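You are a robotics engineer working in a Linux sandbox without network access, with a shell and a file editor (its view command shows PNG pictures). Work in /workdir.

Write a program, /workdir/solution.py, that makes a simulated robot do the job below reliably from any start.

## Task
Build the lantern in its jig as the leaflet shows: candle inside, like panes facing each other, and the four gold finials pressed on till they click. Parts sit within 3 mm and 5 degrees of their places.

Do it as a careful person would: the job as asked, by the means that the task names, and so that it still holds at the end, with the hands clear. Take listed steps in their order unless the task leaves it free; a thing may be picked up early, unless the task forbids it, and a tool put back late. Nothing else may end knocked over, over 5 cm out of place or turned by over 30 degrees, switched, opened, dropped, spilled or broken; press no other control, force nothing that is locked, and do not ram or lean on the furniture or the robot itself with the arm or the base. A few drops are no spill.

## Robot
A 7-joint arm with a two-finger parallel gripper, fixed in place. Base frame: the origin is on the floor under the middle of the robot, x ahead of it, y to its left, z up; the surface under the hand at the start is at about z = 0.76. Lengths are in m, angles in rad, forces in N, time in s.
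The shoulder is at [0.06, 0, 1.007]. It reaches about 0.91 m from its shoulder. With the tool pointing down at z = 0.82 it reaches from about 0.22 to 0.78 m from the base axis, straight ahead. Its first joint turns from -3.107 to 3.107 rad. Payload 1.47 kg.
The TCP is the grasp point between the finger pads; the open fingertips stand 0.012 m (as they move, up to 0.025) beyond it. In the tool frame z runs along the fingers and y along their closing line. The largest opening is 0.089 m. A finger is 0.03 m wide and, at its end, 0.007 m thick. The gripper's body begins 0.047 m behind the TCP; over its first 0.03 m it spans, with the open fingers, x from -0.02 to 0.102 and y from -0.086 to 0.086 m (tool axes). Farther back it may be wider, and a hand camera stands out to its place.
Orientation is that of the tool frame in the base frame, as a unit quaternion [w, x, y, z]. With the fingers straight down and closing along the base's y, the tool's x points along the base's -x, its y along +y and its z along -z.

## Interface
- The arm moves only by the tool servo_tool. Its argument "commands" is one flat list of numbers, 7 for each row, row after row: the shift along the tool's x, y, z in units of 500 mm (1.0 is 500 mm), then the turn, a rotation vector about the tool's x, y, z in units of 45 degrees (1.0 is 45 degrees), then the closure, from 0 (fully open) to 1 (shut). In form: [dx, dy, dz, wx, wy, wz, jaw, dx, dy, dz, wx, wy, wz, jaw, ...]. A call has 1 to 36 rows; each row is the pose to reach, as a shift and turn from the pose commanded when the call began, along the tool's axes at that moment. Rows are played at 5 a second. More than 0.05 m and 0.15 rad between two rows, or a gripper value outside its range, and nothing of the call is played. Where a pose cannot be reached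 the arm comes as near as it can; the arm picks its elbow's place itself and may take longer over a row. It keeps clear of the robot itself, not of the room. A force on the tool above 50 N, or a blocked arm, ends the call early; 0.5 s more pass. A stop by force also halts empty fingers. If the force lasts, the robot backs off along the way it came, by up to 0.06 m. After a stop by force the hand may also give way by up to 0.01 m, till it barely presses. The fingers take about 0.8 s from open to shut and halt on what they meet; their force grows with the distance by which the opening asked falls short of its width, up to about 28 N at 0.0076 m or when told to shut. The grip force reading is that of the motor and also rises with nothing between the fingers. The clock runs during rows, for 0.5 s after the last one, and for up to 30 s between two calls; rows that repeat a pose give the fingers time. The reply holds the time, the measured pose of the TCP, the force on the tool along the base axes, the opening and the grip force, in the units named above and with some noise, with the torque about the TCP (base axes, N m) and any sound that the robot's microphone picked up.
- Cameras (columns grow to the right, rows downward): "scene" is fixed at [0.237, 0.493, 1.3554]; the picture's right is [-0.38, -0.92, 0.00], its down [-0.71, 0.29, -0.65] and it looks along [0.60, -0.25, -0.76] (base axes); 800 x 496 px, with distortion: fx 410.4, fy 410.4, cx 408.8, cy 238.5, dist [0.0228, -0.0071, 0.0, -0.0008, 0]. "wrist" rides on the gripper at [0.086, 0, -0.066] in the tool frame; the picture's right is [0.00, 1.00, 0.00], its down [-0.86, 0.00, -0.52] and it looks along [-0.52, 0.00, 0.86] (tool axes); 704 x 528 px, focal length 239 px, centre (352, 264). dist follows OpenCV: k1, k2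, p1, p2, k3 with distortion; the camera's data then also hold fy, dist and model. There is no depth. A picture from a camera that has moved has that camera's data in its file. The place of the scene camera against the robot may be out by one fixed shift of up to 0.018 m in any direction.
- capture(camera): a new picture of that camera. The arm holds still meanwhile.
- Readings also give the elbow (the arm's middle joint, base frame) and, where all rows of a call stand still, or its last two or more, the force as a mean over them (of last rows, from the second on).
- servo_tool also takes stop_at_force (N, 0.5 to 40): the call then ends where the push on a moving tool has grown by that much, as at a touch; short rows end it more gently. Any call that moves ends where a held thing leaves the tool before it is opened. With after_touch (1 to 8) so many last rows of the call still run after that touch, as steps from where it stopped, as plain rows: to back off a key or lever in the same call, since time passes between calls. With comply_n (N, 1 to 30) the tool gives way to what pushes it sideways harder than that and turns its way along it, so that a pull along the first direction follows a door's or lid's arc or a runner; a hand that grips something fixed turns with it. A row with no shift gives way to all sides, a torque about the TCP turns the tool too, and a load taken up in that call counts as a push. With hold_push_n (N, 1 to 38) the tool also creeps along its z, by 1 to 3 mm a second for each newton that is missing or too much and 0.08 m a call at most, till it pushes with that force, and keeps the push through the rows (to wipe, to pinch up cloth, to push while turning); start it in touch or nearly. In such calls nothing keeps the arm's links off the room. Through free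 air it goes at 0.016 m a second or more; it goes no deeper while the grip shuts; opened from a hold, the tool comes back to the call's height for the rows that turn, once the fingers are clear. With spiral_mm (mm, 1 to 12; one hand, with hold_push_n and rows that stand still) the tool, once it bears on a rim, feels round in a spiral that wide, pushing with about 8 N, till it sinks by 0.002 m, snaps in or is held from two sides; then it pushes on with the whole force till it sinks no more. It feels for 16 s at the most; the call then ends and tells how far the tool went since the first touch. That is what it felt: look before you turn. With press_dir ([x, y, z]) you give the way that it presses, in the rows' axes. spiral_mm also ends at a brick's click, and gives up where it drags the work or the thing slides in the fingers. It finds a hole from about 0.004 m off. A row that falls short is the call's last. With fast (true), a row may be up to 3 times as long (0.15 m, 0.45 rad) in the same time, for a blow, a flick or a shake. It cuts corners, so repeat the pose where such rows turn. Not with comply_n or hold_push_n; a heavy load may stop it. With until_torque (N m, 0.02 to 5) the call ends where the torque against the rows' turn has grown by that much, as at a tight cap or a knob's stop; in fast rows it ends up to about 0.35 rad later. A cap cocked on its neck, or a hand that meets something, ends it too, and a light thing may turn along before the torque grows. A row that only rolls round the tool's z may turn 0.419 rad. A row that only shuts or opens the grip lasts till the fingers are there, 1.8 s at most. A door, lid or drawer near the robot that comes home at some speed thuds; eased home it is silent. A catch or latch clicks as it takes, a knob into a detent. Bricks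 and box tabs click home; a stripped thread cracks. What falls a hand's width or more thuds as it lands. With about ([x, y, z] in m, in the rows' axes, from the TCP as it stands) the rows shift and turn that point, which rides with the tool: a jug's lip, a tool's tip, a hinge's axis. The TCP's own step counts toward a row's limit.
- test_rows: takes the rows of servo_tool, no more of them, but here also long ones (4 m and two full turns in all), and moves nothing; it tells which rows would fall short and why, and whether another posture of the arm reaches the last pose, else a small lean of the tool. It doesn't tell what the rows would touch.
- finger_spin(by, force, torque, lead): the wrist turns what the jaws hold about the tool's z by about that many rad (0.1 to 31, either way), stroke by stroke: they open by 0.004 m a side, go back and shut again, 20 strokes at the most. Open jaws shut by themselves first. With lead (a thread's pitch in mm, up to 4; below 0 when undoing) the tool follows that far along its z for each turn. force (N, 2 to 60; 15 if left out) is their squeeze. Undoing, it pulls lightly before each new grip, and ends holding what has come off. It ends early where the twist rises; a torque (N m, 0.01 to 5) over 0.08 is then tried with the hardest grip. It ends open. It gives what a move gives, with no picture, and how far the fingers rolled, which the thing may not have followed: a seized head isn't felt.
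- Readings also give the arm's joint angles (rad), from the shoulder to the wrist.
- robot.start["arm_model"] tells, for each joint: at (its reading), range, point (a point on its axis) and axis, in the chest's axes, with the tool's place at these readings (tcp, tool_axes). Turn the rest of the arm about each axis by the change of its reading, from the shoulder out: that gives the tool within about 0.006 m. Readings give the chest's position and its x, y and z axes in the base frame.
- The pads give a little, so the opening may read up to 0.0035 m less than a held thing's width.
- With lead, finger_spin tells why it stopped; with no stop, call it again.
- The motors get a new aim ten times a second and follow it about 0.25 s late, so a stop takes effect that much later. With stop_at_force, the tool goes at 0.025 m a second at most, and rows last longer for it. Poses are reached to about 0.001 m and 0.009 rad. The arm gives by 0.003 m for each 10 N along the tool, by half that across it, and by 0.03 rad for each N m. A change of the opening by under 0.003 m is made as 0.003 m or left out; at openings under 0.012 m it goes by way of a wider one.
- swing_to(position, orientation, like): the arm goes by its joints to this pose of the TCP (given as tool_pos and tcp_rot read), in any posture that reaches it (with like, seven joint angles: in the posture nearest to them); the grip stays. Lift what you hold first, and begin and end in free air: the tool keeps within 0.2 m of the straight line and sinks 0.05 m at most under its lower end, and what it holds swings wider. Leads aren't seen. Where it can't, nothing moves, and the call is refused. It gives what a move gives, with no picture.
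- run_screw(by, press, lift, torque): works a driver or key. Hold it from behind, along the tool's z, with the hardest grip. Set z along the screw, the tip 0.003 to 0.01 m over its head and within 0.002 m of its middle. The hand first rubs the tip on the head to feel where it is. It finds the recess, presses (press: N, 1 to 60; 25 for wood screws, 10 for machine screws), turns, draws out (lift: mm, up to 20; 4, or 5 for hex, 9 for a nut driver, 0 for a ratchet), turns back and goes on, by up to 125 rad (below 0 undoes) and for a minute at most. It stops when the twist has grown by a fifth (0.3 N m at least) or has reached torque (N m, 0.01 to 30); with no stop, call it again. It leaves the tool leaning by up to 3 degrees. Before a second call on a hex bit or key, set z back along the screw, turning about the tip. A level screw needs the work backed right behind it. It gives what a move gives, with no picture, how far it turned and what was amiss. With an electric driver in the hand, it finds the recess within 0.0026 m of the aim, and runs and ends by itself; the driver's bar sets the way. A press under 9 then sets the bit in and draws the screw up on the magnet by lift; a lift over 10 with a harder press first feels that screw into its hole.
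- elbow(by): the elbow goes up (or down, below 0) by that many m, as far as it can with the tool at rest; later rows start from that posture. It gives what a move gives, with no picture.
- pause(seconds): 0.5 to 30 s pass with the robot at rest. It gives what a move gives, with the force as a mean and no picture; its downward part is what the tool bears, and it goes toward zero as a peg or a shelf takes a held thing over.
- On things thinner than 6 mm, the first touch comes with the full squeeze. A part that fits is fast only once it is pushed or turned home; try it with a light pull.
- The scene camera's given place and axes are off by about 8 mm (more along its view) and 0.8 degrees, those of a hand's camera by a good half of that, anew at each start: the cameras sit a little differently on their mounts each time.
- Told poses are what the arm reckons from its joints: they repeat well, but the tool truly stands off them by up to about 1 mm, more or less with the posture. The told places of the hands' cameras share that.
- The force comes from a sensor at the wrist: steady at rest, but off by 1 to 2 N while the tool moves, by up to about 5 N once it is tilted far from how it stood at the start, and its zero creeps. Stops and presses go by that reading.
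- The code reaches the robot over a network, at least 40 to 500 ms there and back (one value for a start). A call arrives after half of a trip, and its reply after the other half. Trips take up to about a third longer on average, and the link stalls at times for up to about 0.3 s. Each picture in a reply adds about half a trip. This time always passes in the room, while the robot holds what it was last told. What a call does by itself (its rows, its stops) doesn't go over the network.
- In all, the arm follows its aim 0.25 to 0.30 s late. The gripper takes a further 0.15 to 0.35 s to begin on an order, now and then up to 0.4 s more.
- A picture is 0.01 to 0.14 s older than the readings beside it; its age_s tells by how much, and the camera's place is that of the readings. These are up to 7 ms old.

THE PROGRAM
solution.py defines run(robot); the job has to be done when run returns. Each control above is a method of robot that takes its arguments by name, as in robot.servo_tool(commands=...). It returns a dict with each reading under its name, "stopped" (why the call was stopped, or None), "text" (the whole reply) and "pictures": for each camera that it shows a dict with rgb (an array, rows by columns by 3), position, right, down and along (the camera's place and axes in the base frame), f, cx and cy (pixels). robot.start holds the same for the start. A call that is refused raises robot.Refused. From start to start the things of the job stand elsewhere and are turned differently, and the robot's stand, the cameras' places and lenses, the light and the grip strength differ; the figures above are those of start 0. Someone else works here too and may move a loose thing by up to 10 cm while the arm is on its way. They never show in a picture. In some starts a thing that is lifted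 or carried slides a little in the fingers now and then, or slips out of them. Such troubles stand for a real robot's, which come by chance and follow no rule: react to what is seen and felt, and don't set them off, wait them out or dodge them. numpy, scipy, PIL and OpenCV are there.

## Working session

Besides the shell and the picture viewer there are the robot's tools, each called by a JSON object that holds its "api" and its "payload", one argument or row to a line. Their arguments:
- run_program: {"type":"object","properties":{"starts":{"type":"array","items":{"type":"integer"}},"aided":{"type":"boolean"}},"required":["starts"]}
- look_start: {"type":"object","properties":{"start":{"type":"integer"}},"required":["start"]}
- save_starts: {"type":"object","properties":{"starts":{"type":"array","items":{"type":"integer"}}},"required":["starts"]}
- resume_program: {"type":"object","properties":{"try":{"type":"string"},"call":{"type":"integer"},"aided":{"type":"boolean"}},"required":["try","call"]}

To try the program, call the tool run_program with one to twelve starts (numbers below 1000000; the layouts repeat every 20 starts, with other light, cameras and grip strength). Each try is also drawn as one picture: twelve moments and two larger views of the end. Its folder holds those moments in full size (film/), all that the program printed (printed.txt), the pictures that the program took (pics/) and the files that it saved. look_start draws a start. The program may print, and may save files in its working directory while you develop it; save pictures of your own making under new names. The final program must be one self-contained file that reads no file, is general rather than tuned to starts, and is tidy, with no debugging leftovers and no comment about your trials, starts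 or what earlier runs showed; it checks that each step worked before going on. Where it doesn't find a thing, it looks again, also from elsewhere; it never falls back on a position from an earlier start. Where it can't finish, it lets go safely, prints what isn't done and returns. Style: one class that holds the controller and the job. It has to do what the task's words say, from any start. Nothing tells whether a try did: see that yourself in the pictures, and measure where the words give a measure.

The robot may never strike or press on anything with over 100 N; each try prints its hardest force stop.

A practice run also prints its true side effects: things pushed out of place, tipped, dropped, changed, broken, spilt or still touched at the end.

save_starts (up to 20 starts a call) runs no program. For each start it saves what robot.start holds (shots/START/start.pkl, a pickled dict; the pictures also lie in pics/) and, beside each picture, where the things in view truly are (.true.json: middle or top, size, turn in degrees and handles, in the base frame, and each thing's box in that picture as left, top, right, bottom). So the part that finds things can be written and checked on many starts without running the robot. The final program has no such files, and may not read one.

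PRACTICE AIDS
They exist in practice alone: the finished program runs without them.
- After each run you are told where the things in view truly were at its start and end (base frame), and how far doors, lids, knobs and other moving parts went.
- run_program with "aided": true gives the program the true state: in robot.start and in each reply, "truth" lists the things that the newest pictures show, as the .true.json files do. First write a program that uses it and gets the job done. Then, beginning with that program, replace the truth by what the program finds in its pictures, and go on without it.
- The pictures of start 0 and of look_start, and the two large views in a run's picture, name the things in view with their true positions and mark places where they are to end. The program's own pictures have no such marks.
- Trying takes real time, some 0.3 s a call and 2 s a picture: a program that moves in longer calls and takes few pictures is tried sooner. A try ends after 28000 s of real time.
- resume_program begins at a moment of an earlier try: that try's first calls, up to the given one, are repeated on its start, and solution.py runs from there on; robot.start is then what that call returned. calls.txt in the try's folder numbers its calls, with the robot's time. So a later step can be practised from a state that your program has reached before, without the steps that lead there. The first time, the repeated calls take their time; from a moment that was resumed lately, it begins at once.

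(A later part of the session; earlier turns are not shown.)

{"api": "run_program", "payload": {
  "starts": [200,201,202,203,204,205,206,207,208,209,210,211]
}}

```text
start 200: the program ran to its end; ended at 803 s after 425 calls; force stops 0; side effects: none; picture: runs/024_start200/film.png
truly, at the start (base frame, m): battery candle middle [0.345, 0.245, 0.832], turned -90.0 degrees; grooved post middle [0.385, 0.435, 0.866], turned -90.0 degrees; grooved post middle [0.385, 0.365, 0.866], turned -90.0 degrees; grooved post middle [0.46, 0.435, 0.866], turned -90.0 degrees; grooved post middle [0.46, 0.365, 0.866], turned -90.0 degrees; pink lantern pane middle [0.5, -0.105, 0.848], turned -90.0 degrees; blue lantern pane middle [0.5, -0.225, 0.848], turned -90.0 degrees; blue lantern pane middle [0.44, -0.105, 0.848], turned -90.0 degrees; pink lantern pane middle [0.44, -0.225, 0.848], turned -90.0 degrees; lantern top frame middle [0.465, 0.245, 0.83], turned -90.0 degrees; gilt finial middle [0.37, -0.07, 0.818], turned -90.0 degrees; gilt finial middle [0.37, -0.132, 0.818], turned -90.0 degrees; gilt finial middle [0.37, -0.194, 0.818], turned -90.0 degrees; gilt finial middle [0.37, -0.256, 0.818], turned -90.0 degrees; lantern foot middle [0.42, 0.07, 0.811], turned -90.0 degrees; drying box door middle [0.751, -0.176, 0.887], turned to 0.0 degrees (shut 0.0, open 110.0)
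truly, at the end (base frame, m): battery candle middle [0.42, 0.071, 0.848], turned -90.0 degrees; grooved post middle [0.469, 0.022, 0.874], turned -90.0 degrees; grooved post middle [0.469, 0.118, 0.874], turned 180.0 degrees; grooved post middle [0.373, 0.022, 0.875], turned -90.0 degrees; grooved post middle [0.373, 0.118, 0.874], turned 1.0 degrees; pink lantern pane middle [0.373, 0.07, 0.87], turned -90.0 degrees; blue lantern pane middle [0.421, 0.023, 0.87], turned 0.0 degrees; blue lantern pane middle [0.421, 0.118, 0.87], turned 0.0 degrees; lantern top frame middle [0.421, 0.07, 0.944], turned 90.0 degrees; gilt finial middle [0.469, 0.118, 0.941], turned -88.0 degrees; gilt finial middle [0.469, 0.022, 0.941], turned -90.0 degrees; gilt finial middle [0.373, 0.118, 0.941], turned -90.0 degrees; gilt finial middle [0.373, 0.023, 0.941], turned -91.0 degrees; lantern foot middle [0.42, 0.07, 0.811], turned -90.0 degrees; lantern work board middle [0.42, 0.07, 0.792], turned -90.0 degrees
truly, parts that move: drying box door turns from 0 (shut) to 110 (open) degrees: 0 at the start, 0 to 0 on the way, 0 at the end; drying box knob turns from -35 (shut) to 35 (open) degrees: -35 at the start, -35 to -35 on the way, -35 at the end
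The lantern is built.

start 201: the program ran to its end; ended at 826 s after 412 calls; force stops 0; side effects: none; picture: runs/024_start201/film.png
truly, at the start (base frame, m): battery candle middle [0.345, 0.295, 0.832], turned -90.0 degrees; grooved post middle [0.385, 0.485, 0.866], turned -90.0 degrees; grooved post middle [0.385, 0.415, 0.866], turned -90.0 degrees; grooved post middle [0.46, 0.485, 0.866], turned -90.0 degrees; grooved post middle [0.46, 0.415, 0.866], turned -90.0 degrees; pink lantern pane middle [0.5, -0.055, 0.848], turned -90.0 degrees; blue lantern pane middle [0.5, -0.175, 0.848], turned -90.0 degrees; blue lantern pane middle [0.44, -0.055, 0.848], turned -90.0 degrees; pink lantern pane middle [0.44, -0.175, 0.848], turned -90.0 degrees; lantern top frame middle [0.465, 0.295, 0.83], turned -90.0 degrees; gilt finial middle [0.37, -0.02, 0.818], turned -90.0 degrees; gilt finial middle [0.37, -0.082, 0.818], turned -90.0 degrees; gilt finial middle [0.37, -0.144, 0.818], turned -90.0 degrees; gilt finial middle [0.37, -0.206, 0.818], turned -90.0 degrees; lantern foot middle [0.42, 0.12, 0.811], turned -90.0 degrees; lantern work board middle [0.42, 0.12, 0.792], turned -90.0 degrees
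truly, at the end (base frame, m): battery candle middle [0.42, 0.12, 0.848], turned -90.0 degrees; grooved post middle [0.469, 0.168, 0.874], turned 1.0 degrees; grooved post middle [0.373, 0.072, 0.874], turned -91.0 degrees; grooved post middle [0.373, 0.168, 0.874], turned 1.0 degrees; pink lantern pane middle [0.372, 0.12, 0.87], turned 90.0 degrees; blue lantern pane middle [0.421, 0.072, 0.87], turned 0.0 degrees; blue lantern pane middle [0.421, 0.168, 0.87], turned 0.0 degrees; lantern top frame middle [0.42, 0.121, 0.944], turned -90.0 degrees; gilt finial middle [0.469, 0.169, 0.941], turned -91.0 degrees; gilt finial middle [0.469, 0.072, 0.941], turned -90.0 degrees; gilt finial middle [0.373, 0.168, 0.941], turned -89.0 degrees; gilt finial middle [0.373, 0.072, 0.941], turned -89.0 degrees; lantern foot middle [0.42, 0.12, 0.811], turned -90.0 degrees; lantern work board middle [0.42, 0.12, 0.792], turned -90.0 degrees
truly, parts that move: drying box door turns from 0 (shut) to 110 (open) degrees: 0 at the start, 0 to 0 on the way, 0 at the end; drying box knob turns from -35 (shut) to 35 (open) degrees: -35 at the start, -35 to -35 on the way, -35 at the end
The lantern is built.

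start 202: the program ran to its end; ended at 873 s after 422 calls; force stops 0; side effects: none; picture: runs/024_start202/film.png
truly, at the start (base frame, m): battery candle middle [0.395, 0.095, 0.832], turned -90.0 degrees; grooved post middle [0.435, 0.285, 0.866], turned -90.0 degrees; grooved post middle [0.435, 0.215, 0.866], turned -90.0 degrees; grooved post middle [0.51, 0.285, 0.866], turned -90.0 degrees; grooved post middle [0.51, 0.215, 0.866], turned -90.0 degrees; pink lantern pane middle [0.55, -0.255, 0.848], turned -90.0 degrees; blue lantern pane middle [0.55, -0.375, 0.848], turned -90.0 degrees; blue lantern pane middle [0.49, -0.255, 0.848], turned -90.0 degrees; pink lantern pane middle [0.49, -0.375, 0.848], turned -90.0 degrees; lantern top frame middle [0.515, 0.095, 0.83], turned -90.0 degrees; gilt finial middle [0.42, -0.22, 0.818], turned -90.0 degrees; gilt finial middle [0.42, -0.282, 0.818], turned -90.0 degrees; gilt finial middle [0.42, -0.344, 0.818], turned -90.0 degrees; gilt finial middle [0.42, -0.406, 0.818], turned -90.0 degrees; lantern foot middle [0.47, -0.08, 0.811], turned -90.0 degrees; lantern work board middle [0.47, -0.08, 0.792], turned -90.0 degrees
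truly, at the end (base frame, m): battery candle middle [0.47, -0.08, 0.848], turned -90.0 degrees; grooved post middle [0.519, -0.032, 0.874], turned 0.0 degrees; grooved post middle [0.422, -0.128, 0.874], turned -90.0 degrees; grooved post middle [0.422, -0.032, 0.874], turned -1.0 degrees; blue lantern pane middle [0.471, -0.128, 0.87], turned 180.0 degrees; blue lantern pane middle [0.471, -0.032, 0.87], turned 0.0 degrees; pink lantern pane middle [0.422, -0.08, 0.87], turned -90.0 degrees; lantern top frame middle [0.47, -0.08, 0.944], turned 90.0 degrees; gilt finial middle [0.519, -0.032, 0.941], turned -90.0 degrees; gilt finial middle [0.518, -0.128, 0.941], turned -90.0 degrees; gilt finial middle [0.422, -0.032, 0.941], turned -89.0 degrees; gilt finial middle [0.422, -0.128, 0.941], turned -90.0 degrees; lantern foot middle [0.47, -0.08, 0.811], turned -90.0 degrees; lantern work board middle [0.47, -0.08, 0.792], turned -90.0 degrees
truly, parts that move: drying box door turns from 0 (shut) to 110 (open) degrees: 0 at the start, 0 to 0 on the way, 0 at the end; drying box knob turns from -35 (shut) to 35 (open) degrees: -35 at the start, -35 to -35 on the way, -35 at the end
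The lantern is built.

start 203: the program ran to its end; ended at 872 s after 489 calls; force stops 0; side effects: none; picture: runs/024_start203/film.png
truly, at the start (base frame, m): battery candle middle [0.345, 0.195, 0.832], turned -90.0 degrees; grooved post middle [0.385, 0.385, 0.866], turned -90.0 degrees; grooved post middle [0.385, 0.315, 0.866], turned -90.0 degrees; grooved post middle [0.46, 0.385, 0.866], turned -90.0 degrees; grooved post middle [0.46, 0.315, 0.866], turned -90.0 degrees; pink lantern pane middle [0.5, -0.155, 0.848], turned -90.0 degrees; blue lantern pane middle [0.5, -0.275, 0.848], turned -90.0 degrees; blue lantern pane middle [0.44, -0.155, 0.848], turned -90.0 degrees; pink lantern pane middle [0.44, -0.275, 0.848], turned -90.0 degrees; lantern top frame middle [0.465, 0.195, 0.83], turned -90.0 degrees; gilt finial middle [0.37, -0.12, 0.818], turned -90.0 degrees; gilt finial middle [0.37, -0.182, 0.818], turned -90.0 degrees; gilt finial middle [0.37, -0.244, 0.818], turned -90.0 degrees; gilt finial middle [0.37, -0.306, 0.818], turned -90.0 degrees; lantern foot middle [0.42, 0.02, 0.811], turned -90.0 degrees; lantern work board middle [0.42, 0.02, 0.792], turned -90.0 degrees
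truly, at the end (base frame, m): battery candle middle [0.421, 0.02, 0.848], turned -90.0 degrees; grooved post middle [0.469, -0.028, 0.874], turned -90.0 degrees; grooved post middle [0.469, 0.068, 0.874], turned 0.0 degrees; grooved post middle [0.242, 0.074, 0.768], turned -1.0 degrees; grooved post middle [0.373, -0.028, 0.874], turned -180.0 degrees; pink lantern pane middle [0.373, 0.021, 0.87], turned -90.0 degrees; blue lantern pane middle [0.422, -0.028, 0.87], turned 0.0 degrees; blue lantern pane middle [0.421, 0.07, 0.87], turned -2.0 degrees; pink lantern pane middle [0.469, 0.02, 0.87], turned -90.0 degrees; lantern top frame middle [0.421, 0.02, 0.944], turned -90.0 degrees; gilt finial middle [0.469, 0.068, 0.942], turned -88.0 degrees; gilt finial middle [0.469, -0.028, 0.942], turned -89.0 degrees; gilt finial middle [0.373, 0.066, 0.94], turned -90.0 degrees; gilt finial middle [0.37, -0.306, 0.818], turned -90.0 degrees; lantern foot middle [0.421, 0.02, 0.811], turned -90.0 degrees; lantern work board middle [0.42, 0.02, 0.792], turned -90.0 degrees
truly, parts that move: drying box door turns from 0 (shut) to 110 (open) degrees: 0 at the start, 0 to 0 on the way, 0 at the end; drying box knob turns from -35 (shut) to 35 (open) degrees: -35 at the start, -35 to -35 on the way, -35 at the end
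Trying again: the pink pane does not show in its place.
Stopped: a finial does not click. Not done: finial, finial.

start 204: the program ran to its end; ended at 768 s after 421 calls; force stops 0; side effects: none; picture: runs/024_start204/film.png
truly, at the start (base frame, m): battery candle middle [0.395, 0.245, 0.832], turned -90.0 degrees; grooved post middle [0.435, 0.435, 0.866], turned -90.0 degrees; grooved post middle [0.435, 0.365, 0.866], turned -90.0 degrees; grooved post middle [0.51, 0.435, 0.866], turned -90.0 degrees; grooved post middle [0.51, 0.365, 0.866], turned -90.0 degrees; pink lantern pane middle [0.55, -0.105, 0.848], turned -90.0 degrees; blue lantern pane middle [0.55, -0.225, 0.848], turned -90.0 degrees; blue lantern pane middle [0.49, -0.105, 0.848], turned -90.0 degrees; pink lantern pane middle [0.49, -0.225, 0.848], turned -90.0 degrees; lantern top frame middle [0.515, 0.245, 0.83], turned -90.0 degrees; gilt finial middle [0.42, -0.07, 0.818], turned -90.0 degrees; gilt finial middle [0.42, -0.132, 0.818], turned -90.0 degrees; gilt finial middle [0.42, -0.194, 0.818], turned -90.0 degrees; gilt finial middle [0.42, -0.256, 0.818], turned -90.0 degrees; lantern foot middle [0.47, 0.07, 0.811], turned -90.0 degrees; lantern work board middle [0.47, 0.07, 0.792], turned -90.0 degrees
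truly, at the end (base frame, m): battery candle middle [0.47, 0.07, 0.848], turned -90.0 degrees; grooved post middle [0.519, 0.118, 0.874], turned 0.0 degrees; grooved post middle [0.423, 0.022, 0.874], turned -90.0 degrees; grooved post middle [0.423, 0.118, 0.874], turned 0.0 degrees; pink lantern pane middle [0.423, 0.071, 0.87], turned -90.0 degrees; blue lantern pane middle [0.471, 0.023, 0.87], turned 0.0 degrees; blue lantern pane middle [0.471, 0.118, 0.87], turned 0.0 degrees; lantern top frame middle [0.47, 0.07, 0.944], turned 90.0 degrees; gilt finial middle [0.519, 0.118, 0.941], turned -91.0 degrees; gilt finial middle [0.519, 0.022, 0.941], turned -90.0 degrees; gilt finial middle [0.423, 0.118, 0.941], turned -91.0 degrees; gilt finial middle [0.422, 0.022, 0.941], turned -90.0 degrees; lantern foot middle [0.47, 0.07, 0.811], turned -90.0 degrees; lantern work board middle [0.47, 0.07, 0.792], turned -90.0 degrees
truly, parts that move: drying box door turns from 0 (shut) to 110 (open) degrees: 0 at the start, 0 to 0 on the way, 0 at the end; drying box knob turns from -35 (shut) to 35 (open) degrees: -35 at the start, -35 to -35 on the way, -35 at the end
The lantern is built.

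start 205: the program ran to its end; ended at 900 s after 422 calls; force stops 0; side effects: none; picture: runs/024_start205/film.png
truly, at the start (base frame, m): battery candle middle [0.445, 0.145, 0.832], turned -90.0 degrees; grooved post middle [0.485, 0.335, 0.866], turned -90.0 degrees; grooved post middle [0.485, 0.265, 0.866], turned -90.0 degrees; grooved post middle [0.56, 0.335, 0.866], turned -90.0 degrees; grooved post middle [0.56, 0.265, 0.866], turned -90.0 degrees; pink lantern pane middle [0.6, -0.205, 0.848], turned -90.0 degrees; blue lantern pane middle [0.6, -0.325, 0.848], turned -90.0 degrees; blue lantern pane middle [0.54, -0.205, 0.848], turned -90.0 degrees; pink lantern pane middle [0.54, -0.325, 0.848], turned -90.0 degrees; lantern top frame middle [0.565, 0.145, 0.83], turned -90.0 degrees; gilt finial middle [0.47, -0.17, 0.818], turned -90.0 degrees; gilt finial middle [0.47, -0.232, 0.818], turned -90.0 degrees; gilt finial middle [0.47, -0.294, 0.818], turned -90.0 degrees; gilt finial middle [0.47, -0.356, 0.818], turned -90.0 degrees; lantern foot middle [0.52, -0.03, 0.811], turned -90.0 degrees; lantern work board middle [0.52, -0.03, 0.792], turned -90.0 degrees
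truly, at the end (base frame, m): battery candle middle [0.52, -0.03, 0.848], turned -90.0 degrees; grooved post middle [0.568, -0.078, 0.874], turned -92.0 degrees; grooved post middle [0.569, 0.018, 0.874], turned 0.0 degrees; grooved post middle [0.473, -0.078, 0.874], turned -90.0 degrees; grooved post middle [0.473, 0.018, 0.874], turned 0.0 degrees; pink lantern pane middle [0.472, -0.029, 0.87], turned 90.0 degrees; blue lantern pane middle [0.521, -0.077, 0.87], turned 0.0 degrees; blue lantern pane middle [0.521, 0.018, 0.87], turned 0.0 degrees; lantern top frame middle [0.52, -0.03, 0.944], turned -90.0 degrees; gilt finial middle [0.569, 0.018, 0.941], turned -91.0 degrees; gilt finial middle [0.568, -0.078, 0.941], turned -90.0 degrees; gilt finial middle [0.473, 0.018, 0.941], turned -90.0 degrees; gilt finial middle [0.473, -0.078, 0.941], turned -90.0 degrees; lantern foot middle [0.52, -0.03, 0.811], turned -90.0 degrees; lantern work board middle [0.52, -0.03, 0.792], turned -90.0 degrees
truly, parts that move: drying box door turns from 0 (shut) to 110 (open) degrees: 0 at the start, 0 to 0 on the way, 0 at the end; drying box knob turns from -35 (shut) to 35 (open) degrees: -35 at the start, -35 to -35 on the way, -35 at the end
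The lantern is built.

start 206: the program ran to its end; ended at 904 s after 442 calls; force stops 0; side effects: none; picture: runs/024_start206/film.png
truly, at the start (base frame, m): battery candle middle [0.495, 0.145, 0.832], turned -90.0 degrees; grooved post middle [0.535, 0.335, 0.866], turned -90.0 degrees; grooved post middle [0.535, 0.265, 0.866], turned -90.0 degrees; grooved post middle [0.61, 0.335, 0.866], turned -90.0 degrees; grooved post middle [0.61, 0.265, 0.866], turned -90.0 degrees; pink lantern pane middle [0.65, -0.205, 0.848], turned -90.0 degrees; blue lantern pane middle [0.65, -0.325, 0.848], turned -90.0 degrees; blue lantern pane middle [0.59, -0.205, 0.848], turned -90.0 degrees; pink lantern pane middle [0.59, -0.325, 0.848], turned -90.0 degrees; lantern top frame middle [0.615, 0.145, 0.83], turned -90.0 degrees; gilt finial middle [0.52, -0.17, 0.818], turned -90.0 degrees; gilt finial middle [0.52, -0.232, 0.818], turned -90.0 degrees; gilt finial middle [0.52, -0.294, 0.818], turned -90.0 degrees; gilt finial middle [0.52, -0.356, 0.818], turned -90.0 degrees; lantern foot middle [0.57, -0.03, 0.811], turned -90.0 degrees; lantern work board middle [0.57, -0.03, 0.792], turned -90.0 degrees
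truly, at the end (base frame, m): battery candle middle [0.57, -0.03, 0.848], turned -90.0 degrees; grooved post middle [0.619, -0.078, 0.874], turned -90.0 degrees; grooved post middle [0.619, 0.019, 0.874], turned 0.0 degrees; grooved post middle [0.523, -0.078, 0.874], turned -92.0 degrees; grooved post middle [0.522, 0.018, 0.874], turned 2.0 degrees; pink lantern pane middle [0.523, -0.029, 0.87], turned -90.0 degrees; blue lantern pane middle [0.571, -0.078, 0.87], turned 0.0 degrees; blue lantern pane middle [0.571, 0.019, 0.87], turned 0.0 degrees; lantern top frame middle [0.571, -0.029, 0.944], turned 90.0 degrees; gilt finial middle [0.619, 0.018, 0.941], turned -90.0 degrees; gilt finial middle [0.619, -0.078, 0.941], turned -90.0 degrees; gilt finial middle [0.522, 0.018, 0.941], turned -91.0 degrees; gilt finial middle [0.523, -0.077, 0.941], turned -91.0 degrees; lantern foot middle [0.57, -0.03, 0.811], turned -90.0 degrees; lantern work board middle [0.57, -0.03, 0.792], turned -90.0 degrees
truly, parts that move: drying box door turns from 0 (shut) to 110 (open) degrees: 0 at the start, 0 to 0 on the way, 0 at the end; drying box knob turns from -35 (shut) to 35 (open) degrees: -35 at the start, -35 to -35 on the way, -35 at the end
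The lantern is built.

start 207: the program ran to its end; ended at 877 s after 424 calls; force stops 0; side effects: none; picture: runs/024_start207/film.png
truly, at the start (base frame, m): battery candle middle [0.345, 0.245, 0.832], turned -90.0 degrees; grooved post middle [0.385, 0.435, 0.866], turned -90.0 degrees; grooved post middle [0.385, 0.365, 0.866], turned -90.0 degrees; grooved post middle [0.46, 0.435, 0.866], turned -90.0 degrees; grooved post middle [0.46, 0.365, 0.866], turned -90.0 degrees; pink lantern pane middle [0.5, -0.105, 0.848], turned -90.0 degrees; blue lantern pane middle [0.5, -0.225, 0.848], turned -90.0 degrees; blue lantern pane middle [0.44, -0.105, 0.848], turned -90.0 degrees; pink lantern pane middle [0.44, -0.225, 0.848], turned -90.0 degrees; lantern top frame middle [0.465, 0.245, 0.83], turned -90.0 degrees; gilt finial middle [0.37, -0.07, 0.818], turned -90.0 degrees; gilt finial middle [0.37, -0.132, 0.818], turned -90.0 degrees; gilt finial middle [0.37, -0.194, 0.818], turned -90.0 degrees; gilt finial middle [0.37, -0.256, 0.818], turned -90.0 degrees; lantern foot middle [0.42, 0.07, 0.811], turned -90.0 degrees; lantern work board middle [0.42, 0.07, 0.792], turned -90.0 degrees
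truly, at the end (base frame, m): battery candle middle [0.42, 0.07, 0.848], turned -90.0 degrees; grooved post middle [0.468, 0.022, 0.874], turned -90.0 degrees; grooved post middle [0.469, 0.118, 0.874], turned -180.0 degrees; grooved post middle [0.373, 0.022, 0.874], turned -90.0 degrees; grooved post middle [0.372, 0.118, 0.874], turned -1.0 degrees; pink lantern pane middle [0.372, 0.07, 0.87], turned 90.0 degrees; blue lantern pane middle [0.421, 0.022, 0.87], turned 0.0 degrees; blue lantern pane middle [0.421, 0.118, 0.87], turned 0.0 degrees; lantern top frame middle [0.421, 0.07, 0.944], turned -90.0 degrees; gilt finial middle [0.468, 0.118, 0.941], turned -90.0 degrees; gilt finial middle [0.468, 0.022, 0.941], turned -90.0 degrees; gilt finial middle [0.372, 0.118, 0.941], turned -89.0 degrees; gilt finial middle [0.373, 0.022, 0.941], turned -91.0 degrees; lantern foot middle [0.42, 0.07, 0.811], turned -90.0 degrees; lantern work board middle [0.42, 0.07, 0.792], turned -90.0 degrees
truly, parts that move: drying box door turns from 0 (shut) to 110 (open) degrees: 0 at the start, 0 to 0 on the way, 0 at the end; drying box knob turns from -35 (shut) to 35 (open) degrees: -35 at the start, -35 to -35 on the way, -35 at the end
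The lantern is built.

start 208: the program ran to its end; ended at 846 s after 464 calls; force stops 0; side effects: none; picture: runs/024_start208/film.png
truly, at the start (base frame, m): battery candle middle [0.445, 0.295, 0.832], turned -90.0 degrees; grooved post middle [0.485, 0.485, 0.866], turned -90.0 degrees; grooved post middle [0.485, 0.415, 0.866], turned -90.0 degrees; grooved post middle [0.56, 0.485, 0.866], turned -90.0 degrees; grooved post middle [0.56, 0.415, 0.866], turned -90.0 degrees; pink lantern pane middle [0.6, -0.055, 0.848], turned -90.0 degrees; blue lantern pane middle [0.6, -0.175, 0.848], turned -90.0 degrees; blue lantern pane middle [0.54, -0.055, 0.848], turned -90.0 degrees; pink lantern pane middle [0.54, -0.175, 0.848], turned -90.0 degrees; lantern top frame middle [0.565, 0.295, 0.83], turned -90.0 degrees; gilt finial middle [0.47, -0.02, 0.818], turned -90.0 degrees; gilt finial middle [0.47, -0.082, 0.818], turned -90.0 degrees; gilt finial middle [0.47, -0.144, 0.818], turned -90.0 degrees; gilt finial middle [0.47, -0.206, 0.818], turned -90.0 degrees; lantern foot middle [0.52, 0.12, 0.811], turned -90.0 degrees; lantern work board middle [0.52, 0.12, 0.792], turned -90.0 degrees
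truly, at the end (base frame, m): battery candle middle [0.52, 0.12, 0.848], turned -40.0 degrees; grooved post middle [0.569, 0.168, 0.874], turned 0.0 degrees; grooved post middle [0.473, 0.072, 0.874], turned -91.0 degrees; grooved post middle [0.473, 0.168, 0.874], turned -179.0 degrees; pink lantern pane middle [0.473, 0.121, 0.87], turned -90.0 degrees; blue lantern pane middle [0.521, 0.073, 0.87], turned 0.0 degrees; blue lantern pane middle [0.521, 0.169, 0.87], turned 0.0 degrees; lantern top frame middle [0.52, 0.12, 0.944], turned 90.0 degrees; gilt finial middle [0.569, 0.168, 0.941], turned -90.0 degrees; gilt finial middle [0.569, 0.072, 0.941], turned -90.0 degrees; gilt finial middle [0.473, 0.168, 0.941], turned -89.0 degrees; gilt finial middle [0.473, 0.072, 0.941], turned -90.0 degrees; lantern foot middle [0.52, 0.12, 0.811], turned -90.0 degrees; lantern work board middle [0.52, 0.12, 0.792], turned -90.0 degrees
truly, parts that move: drying box door turns from 0 (shut) to 110 (open) degrees: 0 at the start, 0 to 0 on the way, 0 at the end; drying box knob turns from -35 (shut) to 35 (open) degrees: -35 at the start, -35 to -35 on the way, -35 at the end
Trying again: the candle is not where it was.
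The lantern is built.

start 209: the program ran to its end; ended at 299 s after 187 calls; force stops 0; side effects: none; picture: runs/024_start209/film.png
truly, at the start (base frame, m): battery candle middle [0.345, 0.195, 0.832], turned -90.0 degrees; grooved post middle [0.385, 0.385, 0.866], turned -90.0 degrees; grooved post middle [0.385, 0.315, 0.866], turned -90.0 degrees; grooved post middle [0.46, 0.385, 0.866], turned -90.0 degrees; grooved post middle [0.46, 0.315, 0.866], turned -90.0 degrees; pink lantern pane middle [0.5, -0.155, 0.848], turned -90.0 degrees; blue lantern pane middle [0.5, -0.275, 0.848], turned -90.0 degrees; blue lantern pane middle [0.44, -0.155, 0.848], turned -90.0 degrees; pink lantern pane middle [0.44, -0.275, 0.848], turned -90.0 degrees; lantern top frame middle [0.465, 0.195, 0.83], turned -90.0 degrees; gilt finial middle [0.37, -0.12, 0.818], turned -90.0 degrees; gilt finial middle [0.37, -0.182, 0.818], turned -90.0 degrees; gilt finial middle [0.37, -0.244, 0.818], turned -90.0 degrees; gilt finial middle [0.37, -0.306, 0.818], turned -90.0 degrees; lantern foot middle [0.42, 0.02, 0.811], turned -90.0 degrees; lantern work board middle [0.42, 0.02, 0.792], turned -90.0 degrees
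truly, at the end (base frame, m): battery candle middle [0.419, 0.02, 0.848], turned -96.0 degrees; grooved post middle [0.467, -0.028, 0.874], turned -91.0 degrees; grooved post middle [0.468, 0.067, 0.874], turned 180.0 degrees; grooved post middle [0.372, 0.068, 0.874], turned -90.0 degrees; grooved post middle [0.252, 0.048, 0.768], turned 16.0 degrees; pink lantern pane middle [0.5, -0.155, 0.848], turned -90.0 degrees; blue lantern pane middle [0.5, -0.275, 0.848], turned -90.0 degrees; blue lantern pane middle [0.44, -0.155, 0.848], turned -90.0 degrees; pink lantern pane middle [0.44, -0.275, 0.848], turned -90.0 degrees; lantern top frame middle [0.465, 0.195, 0.83], turned -90.0 degrees; gilt finial middle [0.37, -0.12, 0.818], turned -90.0 degrees; gilt finial middle [0.37, -0.182, 0.818], turned -90.0 degrees; gilt finial middle [0.37, -0.244, 0.818], turned -90.0 degrees; gilt finial middle [0.37, -0.306, 0.818], turned -90.0 degrees; lantern foot middle [0.42, 0.02, 0.811], turned -90.0 degrees; lantern work board middle [0.42, 0.02, 0.792], turned -90.0 degrees
Trying again: the post is not in the fingers.
Stopped: the post cannot be taken as it lies. Not done: post, pink pane, blue pane, blue pane, pink pane, top frame, finial, finial, finial, finial.

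start 210: the program ran to its end; ended at 914 s after 420 calls; force stops 0; side effects: none; picture: runs/024_start210/film.png
truly, at the start (base frame, m): battery candle middle [0.495, 0.295, 0.832], turned -90.0 degrees; grooved post middle [0.535, 0.485, 0.866], turned -90.0 degrees; grooved post middle [0.535, 0.415, 0.866], turned -90.0 degrees; grooved post middle [0.61, 0.485, 0.866], turned -90.0 degrees; grooved post middle [0.61, 0.415, 0.866], turned -90.0 degrees; pink lantern pane middle [0.65, -0.055, 0.848], turned -90.0 degrees; blue lantern pane middle [0.65, -0.175, 0.848], turned -90.0 degrees; blue lantern pane middle [0.59, -0.055, 0.848], turned -90.0 degrees; pink lantern pane middle [0.59, -0.175, 0.848], turned -90.0 degrees; lantern top frame middle [0.615, 0.295, 0.83], turned -90.0 degrees; gilt finial middle [0.52, -0.02, 0.818], turned -90.0 degrees; gilt finial middle [0.52, -0.082, 0.818], turned -90.0 degrees; gilt finial middle [0.52, -0.144, 0.818], turned -90.0 degrees; gilt finial middle [0.52, -0.206, 0.818], turned -90.0 degrees; lantern foot middle [0.57, 0.12, 0.811], turned -90.0 degrees; lantern work board middle [0.57, 0.12, 0.792], turned -90.0 degrees
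truly, at the end (base frame, m): battery candle middle [0.57, 0.12, 0.848], turned -95.0 degrees; grooved post middle [0.619, 0.072, 0.874], turned -90.0 degrees; grooved post middle [0.619, 0.168, 0.874], turned 179.0 degrees; grooved post middle [0.523, 0.072, 0.874], turned -91.0 degrees; grooved post middle [0.523, 0.168, 0.874], turned -178.0 degrees; pink lantern pane middle [0.523, 0.12, 0.87], turned 90.0 degrees; blue lantern pane middle [0.572, 0.072, 0.87], turned 0.0 degrees; blue lantern pane middle [0.571, 0.169, 0.87], turned 0.0 degrees; pink lantern pane middle [0.619, 0.12, 0.87], turned 90.0 degrees; lantern top frame middle [0.57, 0.12, 0.944], turned -90.0 degrees; gilt finial middle [0.619, 0.168, 0.941], turned -90.0 degrees; gilt finial middle [0.619, 0.072, 0.941], turned -90.0 degrees; gilt finial middle [0.523, 0.168, 0.941], turned -90.0 degrees; gilt finial middle [0.523, 0.072, 0.941], turned -90.0 degrees; lantern foot middle [0.57, 0.12, 0.811], turned -90.0 degrees; lantern work board middle [0.57, 0.12, 0.792], turned -90.0 degrees
truly, parts that move: drying box door turns from 0 (shut) to 110 (open) degrees: 0 at the start, 0 to 0 on the way, 0 at the end
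The lantern is built.

start 211: the program ran to its end; ended at 789 s after 418 calls; force stops 0; side effects: none; picture: runs/024_start211/film.png
truly, at the start (base frame, m): battery candle middle [0.395, 0.145, 0.832], turned -90.0 degrees; grooved post middle [0.435, 0.335, 0.866], turned -90.0 degrees; grooved post middle [0.435, 0.265, 0.866], turned -90.0 degrees; grooved post middle [0.51, 0.335, 0.866], turned -90.0 degrees; grooved post middle [0.51, 0.265, 0.866], turned -90.0 degrees; pink lantern pane middle [0.55, -0.205, 0.848], turned -90.0 degrees; blue lantern pane middle [0.55, -0.325, 0.848], turned -90.0 degrees; blue lantern pane middle [0.49, -0.205, 0.848], turned -90.0 degrees; pink lantern pane middle [0.49, -0.325, 0.848], turned -90.0 degrees; lantern top frame middle [0.515, 0.145, 0.83], turned -90.0 degrees; gilt finial middle [0.42, -0.17, 0.818], turned -90.0 degrees; gilt finial middle [0.42, -0.232, 0.818], turned -90.0 degrees; gilt finial middle [0.42, -0.294, 0.818], turned -90.0 degrees; gilt finial middle [0.42, -0.356, 0.818], turned -90.0 degrees; lantern foot middle [0.47, -0.03, 0.811], turned -90.0 degrees; lantern work board middle [0.47, -0.03, 0.792], turned -90.0 degrees
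truly, at the end (base frame, m): battery candle middle [0.47, -0.03, 0.848], turned -90.0 degrees; grooved post middle [0.519, 0.018, 0.875], turned -180.0 degrees; grooved post middle [0.423, -0.078, 0.875], turned -88.0 degrees; grooved post middle [0.423, 0.018, 0.874], turned 0.0 degrees; blue lantern pane middle [0.472, -0.077, 0.87], turned -180.0 degrees; blue lantern pane middle [0.471, 0.018, 0.87], turned 0.0 degrees; pink lantern pane middle [0.422, -0.03, 0.87], turned 90.0 degrees; lantern top frame middle [0.47, -0.03, 0.944], turned -90.0 degrees; gilt finial middle [0.518, 0.018, 0.941], turned -91.0 degrees; gilt finial middle [0.519, -0.078, 0.941], turned -91.0 degrees; gilt finial middle [0.423, 0.018, 0.941], turned -90.0 degrees; gilt finial middle [0.423, -0.078, 0.941], turned -90.0 degrees; lantern foot middle [0.47, -0.03, 0.811], turned -90.0 degrees; lantern work board middle [0.47, -0.03, 0.792], turned -90.0 degrees
truly, parts that move: drying box door turns from 0 (shut) to 110 (open) degrees: 0 at the start, 0 to 0 on the way, 0 at the end; drying box knob turns from -35 (shut) to 35 (open) degrees: -35 at the start, -35 to -35 on the way, -35 at the end
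The lantern is built.
```

View /workdir/runs/024_start203/film.png

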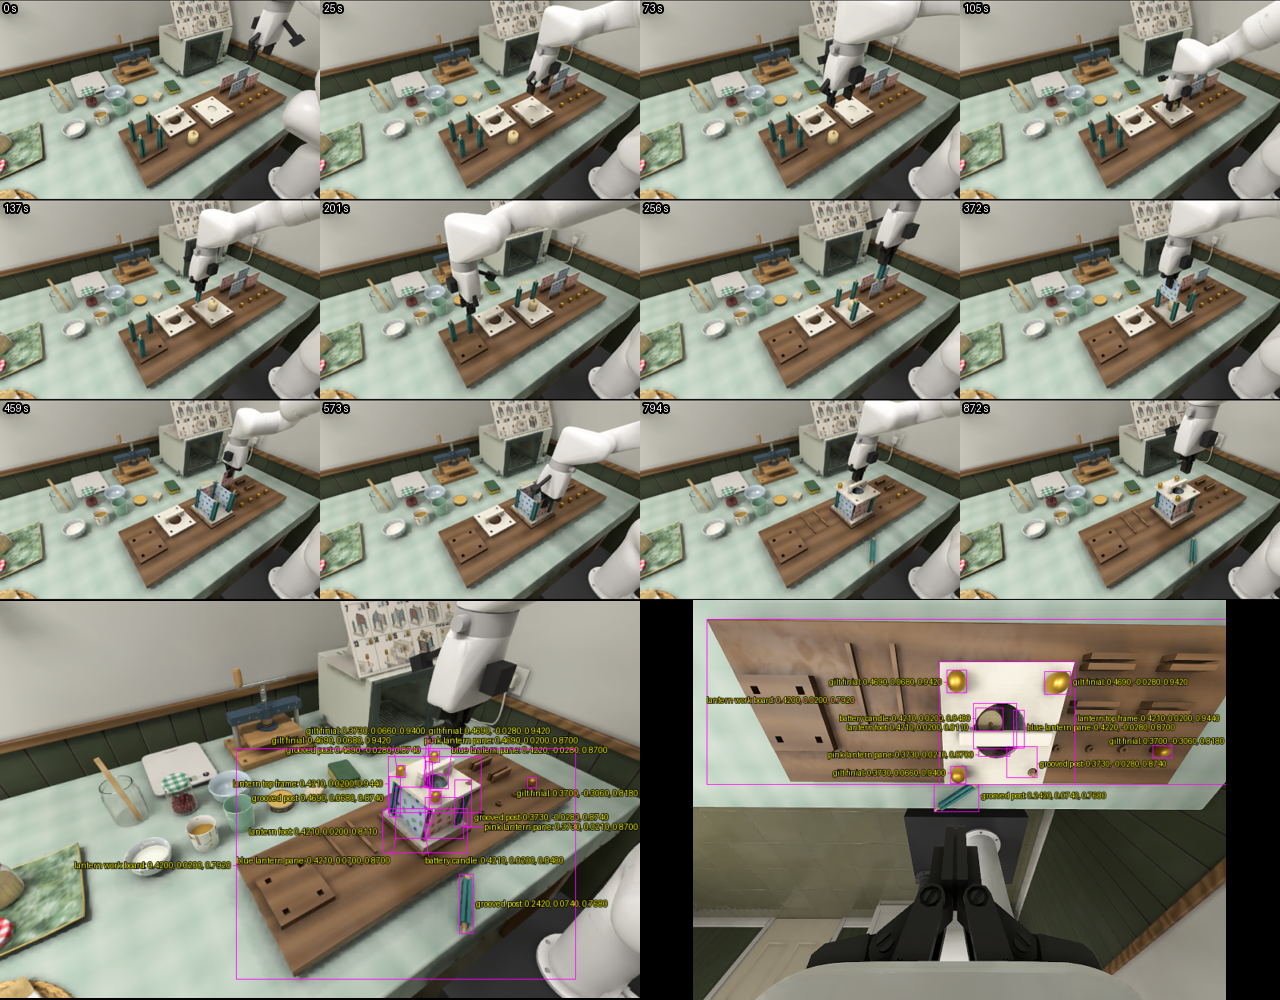

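```bash
cd /workdir && ls runs/024_start203 runs/024_start203/pics | head -80; sed -n 100,175p runs/024_start203/calls.txt | cut -c1-200; cat runs/024_start203/printed.txt
```

```text
runs/024_start203:
calls.txt
film
film.png
pics
printed.txt
solution.py

runs/024_start203/pics:
000_scene.json
000_scene.png
000_wrist.json
000_wrist.png
005_wrist.json
005_wrist.png
008_wrist.json
008_wrist.png
011_wrist.json
011_wrist.png
013_wrist.json
013_wrist.png
016_wrist.json
016_wrist.png
018_wrist.json
018_wrist.png
022_wrist.json
022_wrist.png
025_wrist.json
025_wrist.png
031_wrist.json
031_wrist.png
035_wrist.json
035_wrist.png
038_wrist.json
038_wrist.png
042_wrist.json
042_wrist.png
045_wrist.json
045_wrist.png
049_wrist.json
049_wrist.png
053_wrist.json
053_wrist.png
058_wrist.json
058_wrist.png
064_wrist.json
064_wrist.png
069_wrist.json
069_wrist.png
075_wrist.json
075_wrist.png
080_wrist.json
080_wrist.png
085_wrist.json
085_wrist.png
091_wrist.json
091_wrist.png
096_wrist.json
096_wrist.png
102_wrist.json
102_wrist.png
107_wrist.json
107_wrist.png
112_wrist.json
112_wrist.png
117_wrist.json
117_wrist.png
122_wrist.json
122_wrist.png
128_wrist.json
128_wrist.png
132_wrist.json
132_wrist.png
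137_wrist.json
137_wrist.png
143_wrist.json
143_wrist.png
147_wrist.json
147_wrist.png
153_wrist.json
100 183.5 s capture
101 184.6 s servo_tool
102 191.0 s servo_tool
103 193.0 s servo_tool
104 194.4 s servo_tool
105 194.5 s capture
106 195.7 s servo_tool
107 198.9 s servo_tool
108 200.3 s servo_tool
109 200.4 s capture
110 201.5 s servo_tool
111 205.5 s servo_tool
112 207.7 s servo_tool
113 207.8 s capture
114 209.4 s servo_tool
115 210.9 s servo_tool
116 214.3 s servo_tool
117 215.3 s servo_tool
118 215.5 s capture
119 223.4 s servo_tool
120 224.4 s servo_tool
121 225.4 s servo_tool
122 225.5 s capture
123 226.6 s servo_tool
124 233.0 s servo_tool
125 235.2 s servo_tool
126 236.6 s servo_tool
127 236.7 s capture
128 237.9 s servo_tool
129 240.3 s servo_tool
130 241.7 s servo_tool
131 241.7 s capture
132 242.8 s servo_tool
133 246.8 s servo_tool
134 249.1 s servo_tool
135 249.1 s capture
136 250.8 s servo_tool
137 252.2 s servo_tool
138 255.8 s servo_tool
139 257.6 s servo_tool
140 257.7 s capture
141 265.6 s servo_tool
142 266.4 s servo_tool
143 267.4 s servo_tool
144 267.5 s capture
145 268.6 s servo_tool
146 275.0 s servo_tool
147 277.0 s servo_tool
148 278.4 s servo_tool
149 278.5 s capture
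150 279.6 s servo_tool
151 281.8 s servo_tool
152 283.2 s servo_tool
153 283.3 s capture
154 287.0 s servo_tool
155 291.0 s servo_tool
156 293.3 s servo_tool
157 293.3 s capture
158 295.0 s servo_tool
159 296.4 s servo_tool
160 299.4 s servo_tool
161 301.2 s servo_tool
162 301.3 s capture
163 303.6 s servo_tool
164 304.6 s servo_tool
165 304.6 s capture
166 305.8 s servo_tool
167 313.6 s servo_tool
168 316.4 s servo_tool
169 318.6 s servo_tool
170 325.4 s servo_tool
171 327.5 s servo_tool
172 328.9 s servo_tool
173 329.9 s servo_tool
174 333.6 s servo_tool
175 334.8 s servo_tool
Trying again: the pink pane does not show in its place.
Stopped: a finial does not click. Not done: finial, finial.
```

```bash
cd /workdir && awk '$2>455 && $2<790' runs/024_start203/calls.txt | awk '{printf "%s:%s:%s ", $1,$2,substr($4,1,3)} END{print ""}'; ls runs/024_start203/pics | grep png | tr '\n' ' '; ls runs/024_start203/film; cat runs/024_start203/pics/2[5-6]*_wrist.json | head -40
```

```text
239:455.7:ser 240:457.7:ser 241:457.8:cap 242:459.4:ser 243:460.9:ser 244:465.5:ser 245:467.1:ser 246:468.1:ser 247:468.2:cap 248:470.3:ser 249:471.3:ser 250:471.4:cap 251:472.5:ser 252:480.3:ser 253:483.3:ser 254:485.5:ser 255:492.0:ser 256:494.0:ser 257:495.4:ser 258:496.5:ser 259:500.1:ser 260:501.3:ser 261:501.4:cap 262:501.5:cap 263:502.4:ser 264:503.8:ser 265:505.0:ser 266:505.1:cap 267:506.0:ser 268:507.4:ser 269:508.6:ser 270:508.6:cap 271:509.5:ser 272:509.6:cap 273:511.9:ser 274:513.2:ser 275:513.3:cap 276:514.4:ser 277:515.9:ser 278:517.1:ser 279:517.2:cap 280:518.6:ser 281:521.5:ser 282:522.6:ser 283:522.7:cap 284:524.2:ser 285:525.4:ser 286:525.5:cap 287:527.7:ser 288:529.0:ser 289:529.0:cap 290:531.1:ser 291:532.3:ser 292:532.4:cap 293:533.8:ser 294:535.0:ser 295:535.1:cap 296:536.6:ser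 297:537.8:ser 298:537.9:cap 299:542.5:ser 300:543.7:ser 301:543.8:cap 302:544.7:ser 303:547.9:ser 304:549.1:ser 305:549.2:cap 306:550.1:ser 307:553.3:ser 308:554.5:ser 309:554.5:cap 310:558.4:ser 311:561.8:ser 312:563.2:ser 313:563.3:cap 314:566.8:ser 315:570.9:ser 316:573.1:ser 317:573.1:cap 318:574.8:ser 319:576.2:ser 320:580.8:ser 321:582.6:ser 322:583.6:ser 323:583.7:cap 324:586.0:ser 325:587.0:ser 326:587.0:cap 327:588.1:ser 328:588.2:cap 329:589.3:ser 330:597.1:ser 331:600.1:ser 332:602.4:ser 333:609.4:ser 334:611.4:ser 335:612.8:ser 336:613.8:ser 337:617.4:ser 338:618.6:ser 339:618.6:cap 340:620.1:ser 341:623.6:ser 342:625.0:ser 343:626.0:ser 344:630.0:ser 345:632.0:ser 346:632.1:cap 347:633.7:ser 348:636.7:ser 349:637.5:ser 350:638.5:ser 351:638.6:cap 352:640.7:ser 353:641.7:ser 354:641.8:cap 355:643.6:ser 356:643.7:cap 357:644.9:ser 358:652.7:ser 359:655.7:ser 360:658.0:ser 361:664.9:ser 362:666.9:ser 363:668.3:ser 364:669.3:ser 365:672.8:ser 366:674.0:ser 367:674.0:cap 368:674.2:cap 369:675.7:ser 370:679.3:ser 371:680.9:ser 372:681.0:cap 373:682.0:ser 374:686.1:ser 375:688.3:ser 376:688.3:cap 377:690.0:ser 378:691.5:ser 379:693.2:ser 380:694.2:ser 381:694.2:cap 382:696.7:ser 383:697.7:ser 384:697.8:cap 385:698.9:ser 386:706.4:ser 387:708.6:ser 388:710.0:ser 389:710.1:cap 390:711.8:ser 391:715.0:ser 392:716.8:ser 393:716.9:cap 394:718.0:ser 395:722.0:ser 396:724.2:ser 397:724.3:cap 398:726.0:ser 399:727.6:ser 400:730.2:ser 401:732.0:ser 402:732.0:cap 403:736.3:ser 404:737.3:ser 405:737.4:cap 406:738.5:ser 407:744.6:ser 408:746.6:ser 409:748.0:ser 410:748.1:cap 411:750.8:ser 412:751.6:ser 413:752.6:ser 414:755.4:ser 415:757.4:ser 416:758.6:ser 417:759.8:ser 418:761.2:ser 419:763.0:ser 420:765.0:ser 421:766.8:ser 422:766.9:cap 423:768.0:ser 424:772.0:ser 425:774.2:ser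 426:774.3:cap 427:776.0:ser 428:777.6:ser 429:779.2:ser 430:780.2:ser 431:780.3:cap 432:784.6:ser 433:785.7:ser 434:785.7:cap 435:786.8:ser 436:786.9:cap 437:788.0:ser 
000_scene.png 000_wrist.png 005_wrist.png 008_wrist.png 011_wrist.png 013_wrist.png 016_wrist.png 018_wrist.png 022_wrist.png 025_wrist.png 031_wrist.png 035_wrist.png 038_wrist.png 042_wrist.png 045_wrist.png 049_wrist.png 053_wrist.png 058_wrist.png 064_wrist.png 069_wrist.png 075_wrist.png 080_wrist.png 085_wrist.png 091_wrist.png 096_wrist.png 102_wrist.png 107_wrist.png 112_wrist.png 117_wrist.png 122_wrist.png 128_wrist.png 132_wrist.png 137_wrist.png 143_wrist.png 147_wrist.png 153_wrist.png 158_wrist.png 162_wrist.png 168_wrist.png 172_wrist.png 178_wrist.png 182_wrist.png 187_wrist.png 192_wrist.png 195_wrist.png 208_wrist.png 209_wrist.png 213_wrist.png 217_wrist.png 223_wrist.png 226_wrist.png 238_wrist.png 239_wrist.png 244_wrist.png 248_wrist.png 253_wrist.png 257_wrist.png 269_wrist.png 270_wrist.png 274_wrist.png 278_wrist.png 285_wrist.png 288_wrist.png 300_wrist.png 301_wrist.png 305_wrist.png 309_wrist.png 311_wrist.png 315_wrist.png 319_wrist.png 323_wrist.png 326_wrist.png 329_wrist.png 332_wrist.png 335_wrist.png 338_wrist.png 342_wrist.png 346_wrist.png 350_wrist.png 354_wrist.png 359_wrist.png 365_wrist.png 368_wrist.png 370_wrist.png 382_wrist.png 389_wrist.png 394_wrist.png 398_wrist.png 400_wrist.png 411_wrist.png 412_wrist.png 417_wrist.png 421_wrist.png 426_wrist.png 429_wrist.png 434_wrist.png 439_wrist.png 443_wrist.png 448_wrist.png 451_wrist.png 456_wrist.png 469_wrist.png 473_wrist.png 478_wrist.png 481_wrist.png 483_wrist.png 489_wrist.png 502_wrist.png 506_wrist.png 511_wrist.png 515_wrist.png 517_wrist.png 522_wrist.png 00_0s.png
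01_25s.png
02_73s.png
03_105s.png
04_137s.png
05_201s.png
06_256s.png
07_372s.png
08_459s.png
09_573s.png
10_794s.png
11_872s.png
{"position": [0.5066, -0.0275, 1.1287], "right": [0.0003, -1.0, 0.0037], "down": [-0.855, 0.0017, 0.5186], "along": [-0.5186, -0.0033, -0.8551], "f": 239.3, "cx": 352.0, "cy": 264.0, "age_s": 0.044}{"position": [0.507, -0.0271, 1.103], "right": [0.0005, -1.0, 0.0039], "down": [-0.8551, 0.0015, 0.5185], "along": [-0.5185, -0.0037, -0.8551], "f": 239.3, "cx": 352.0, "cy": 264.0, "age_s": 0.044}{"position": [0.4189, 0.0197, 1.0871], "right": [-0.0013, -1.0, -0.0022], "down": [-0.982, 0.0009, 0.189], "along": [-0.189, 0.0025, -0.982], "f": 239.3, "cx": 352.0, "cy": 264.0, "age_s": 0.03}
```

```bash
cd /workdir && cat > mont.py <<'E'
import sys,glob,cv2,numpy as np
run=sys.argv[1]; lo,hi=int(sys.argv[2]),int(sys.argv[3]); cols=int(sys.argv[4]) if len(sys.argv)>4 else 4
crop=[int(x) for x in sys.argv[5].split(',')] if len(sys.argv)>5 else None
fs=[f for f in sorted(glob.glob(f'runs/{run}/pics/*_wrist.png'),key=lambda f:int(f.split('/')[-1].split('_')[0])) if lo<=int(f.split('/')[-1].split('_')[0])<=hi]
W=1600//cols; ims=[]
for f in fs:
    im=cv2.imread(f)
    if crop: im=im[crop[1]:crop[3],crop[0]:crop[2]]
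    im=cv2.resize(im,(W,W*im.shape[0]//im.shape[1]),interpolation=cv2.INTER_AREA if W<im.shape[1] else cv2.INTER_CUBIC); cv2.putText(im,f.split('/')[-1][:4],(5,20),0,.7,(0,0,255),2); ims.append(im)
while len(ims)%cols: ims.append(ims[0]*0)
cv2.imwrite('v/a.png',np.vstack([np.hstack(ims[i:i+cols]) for i in range(0,len(ims),cols)]))
E
python mont.py 024_start203 288 400 5 150,30,550,400
```

```text
(no output)
```

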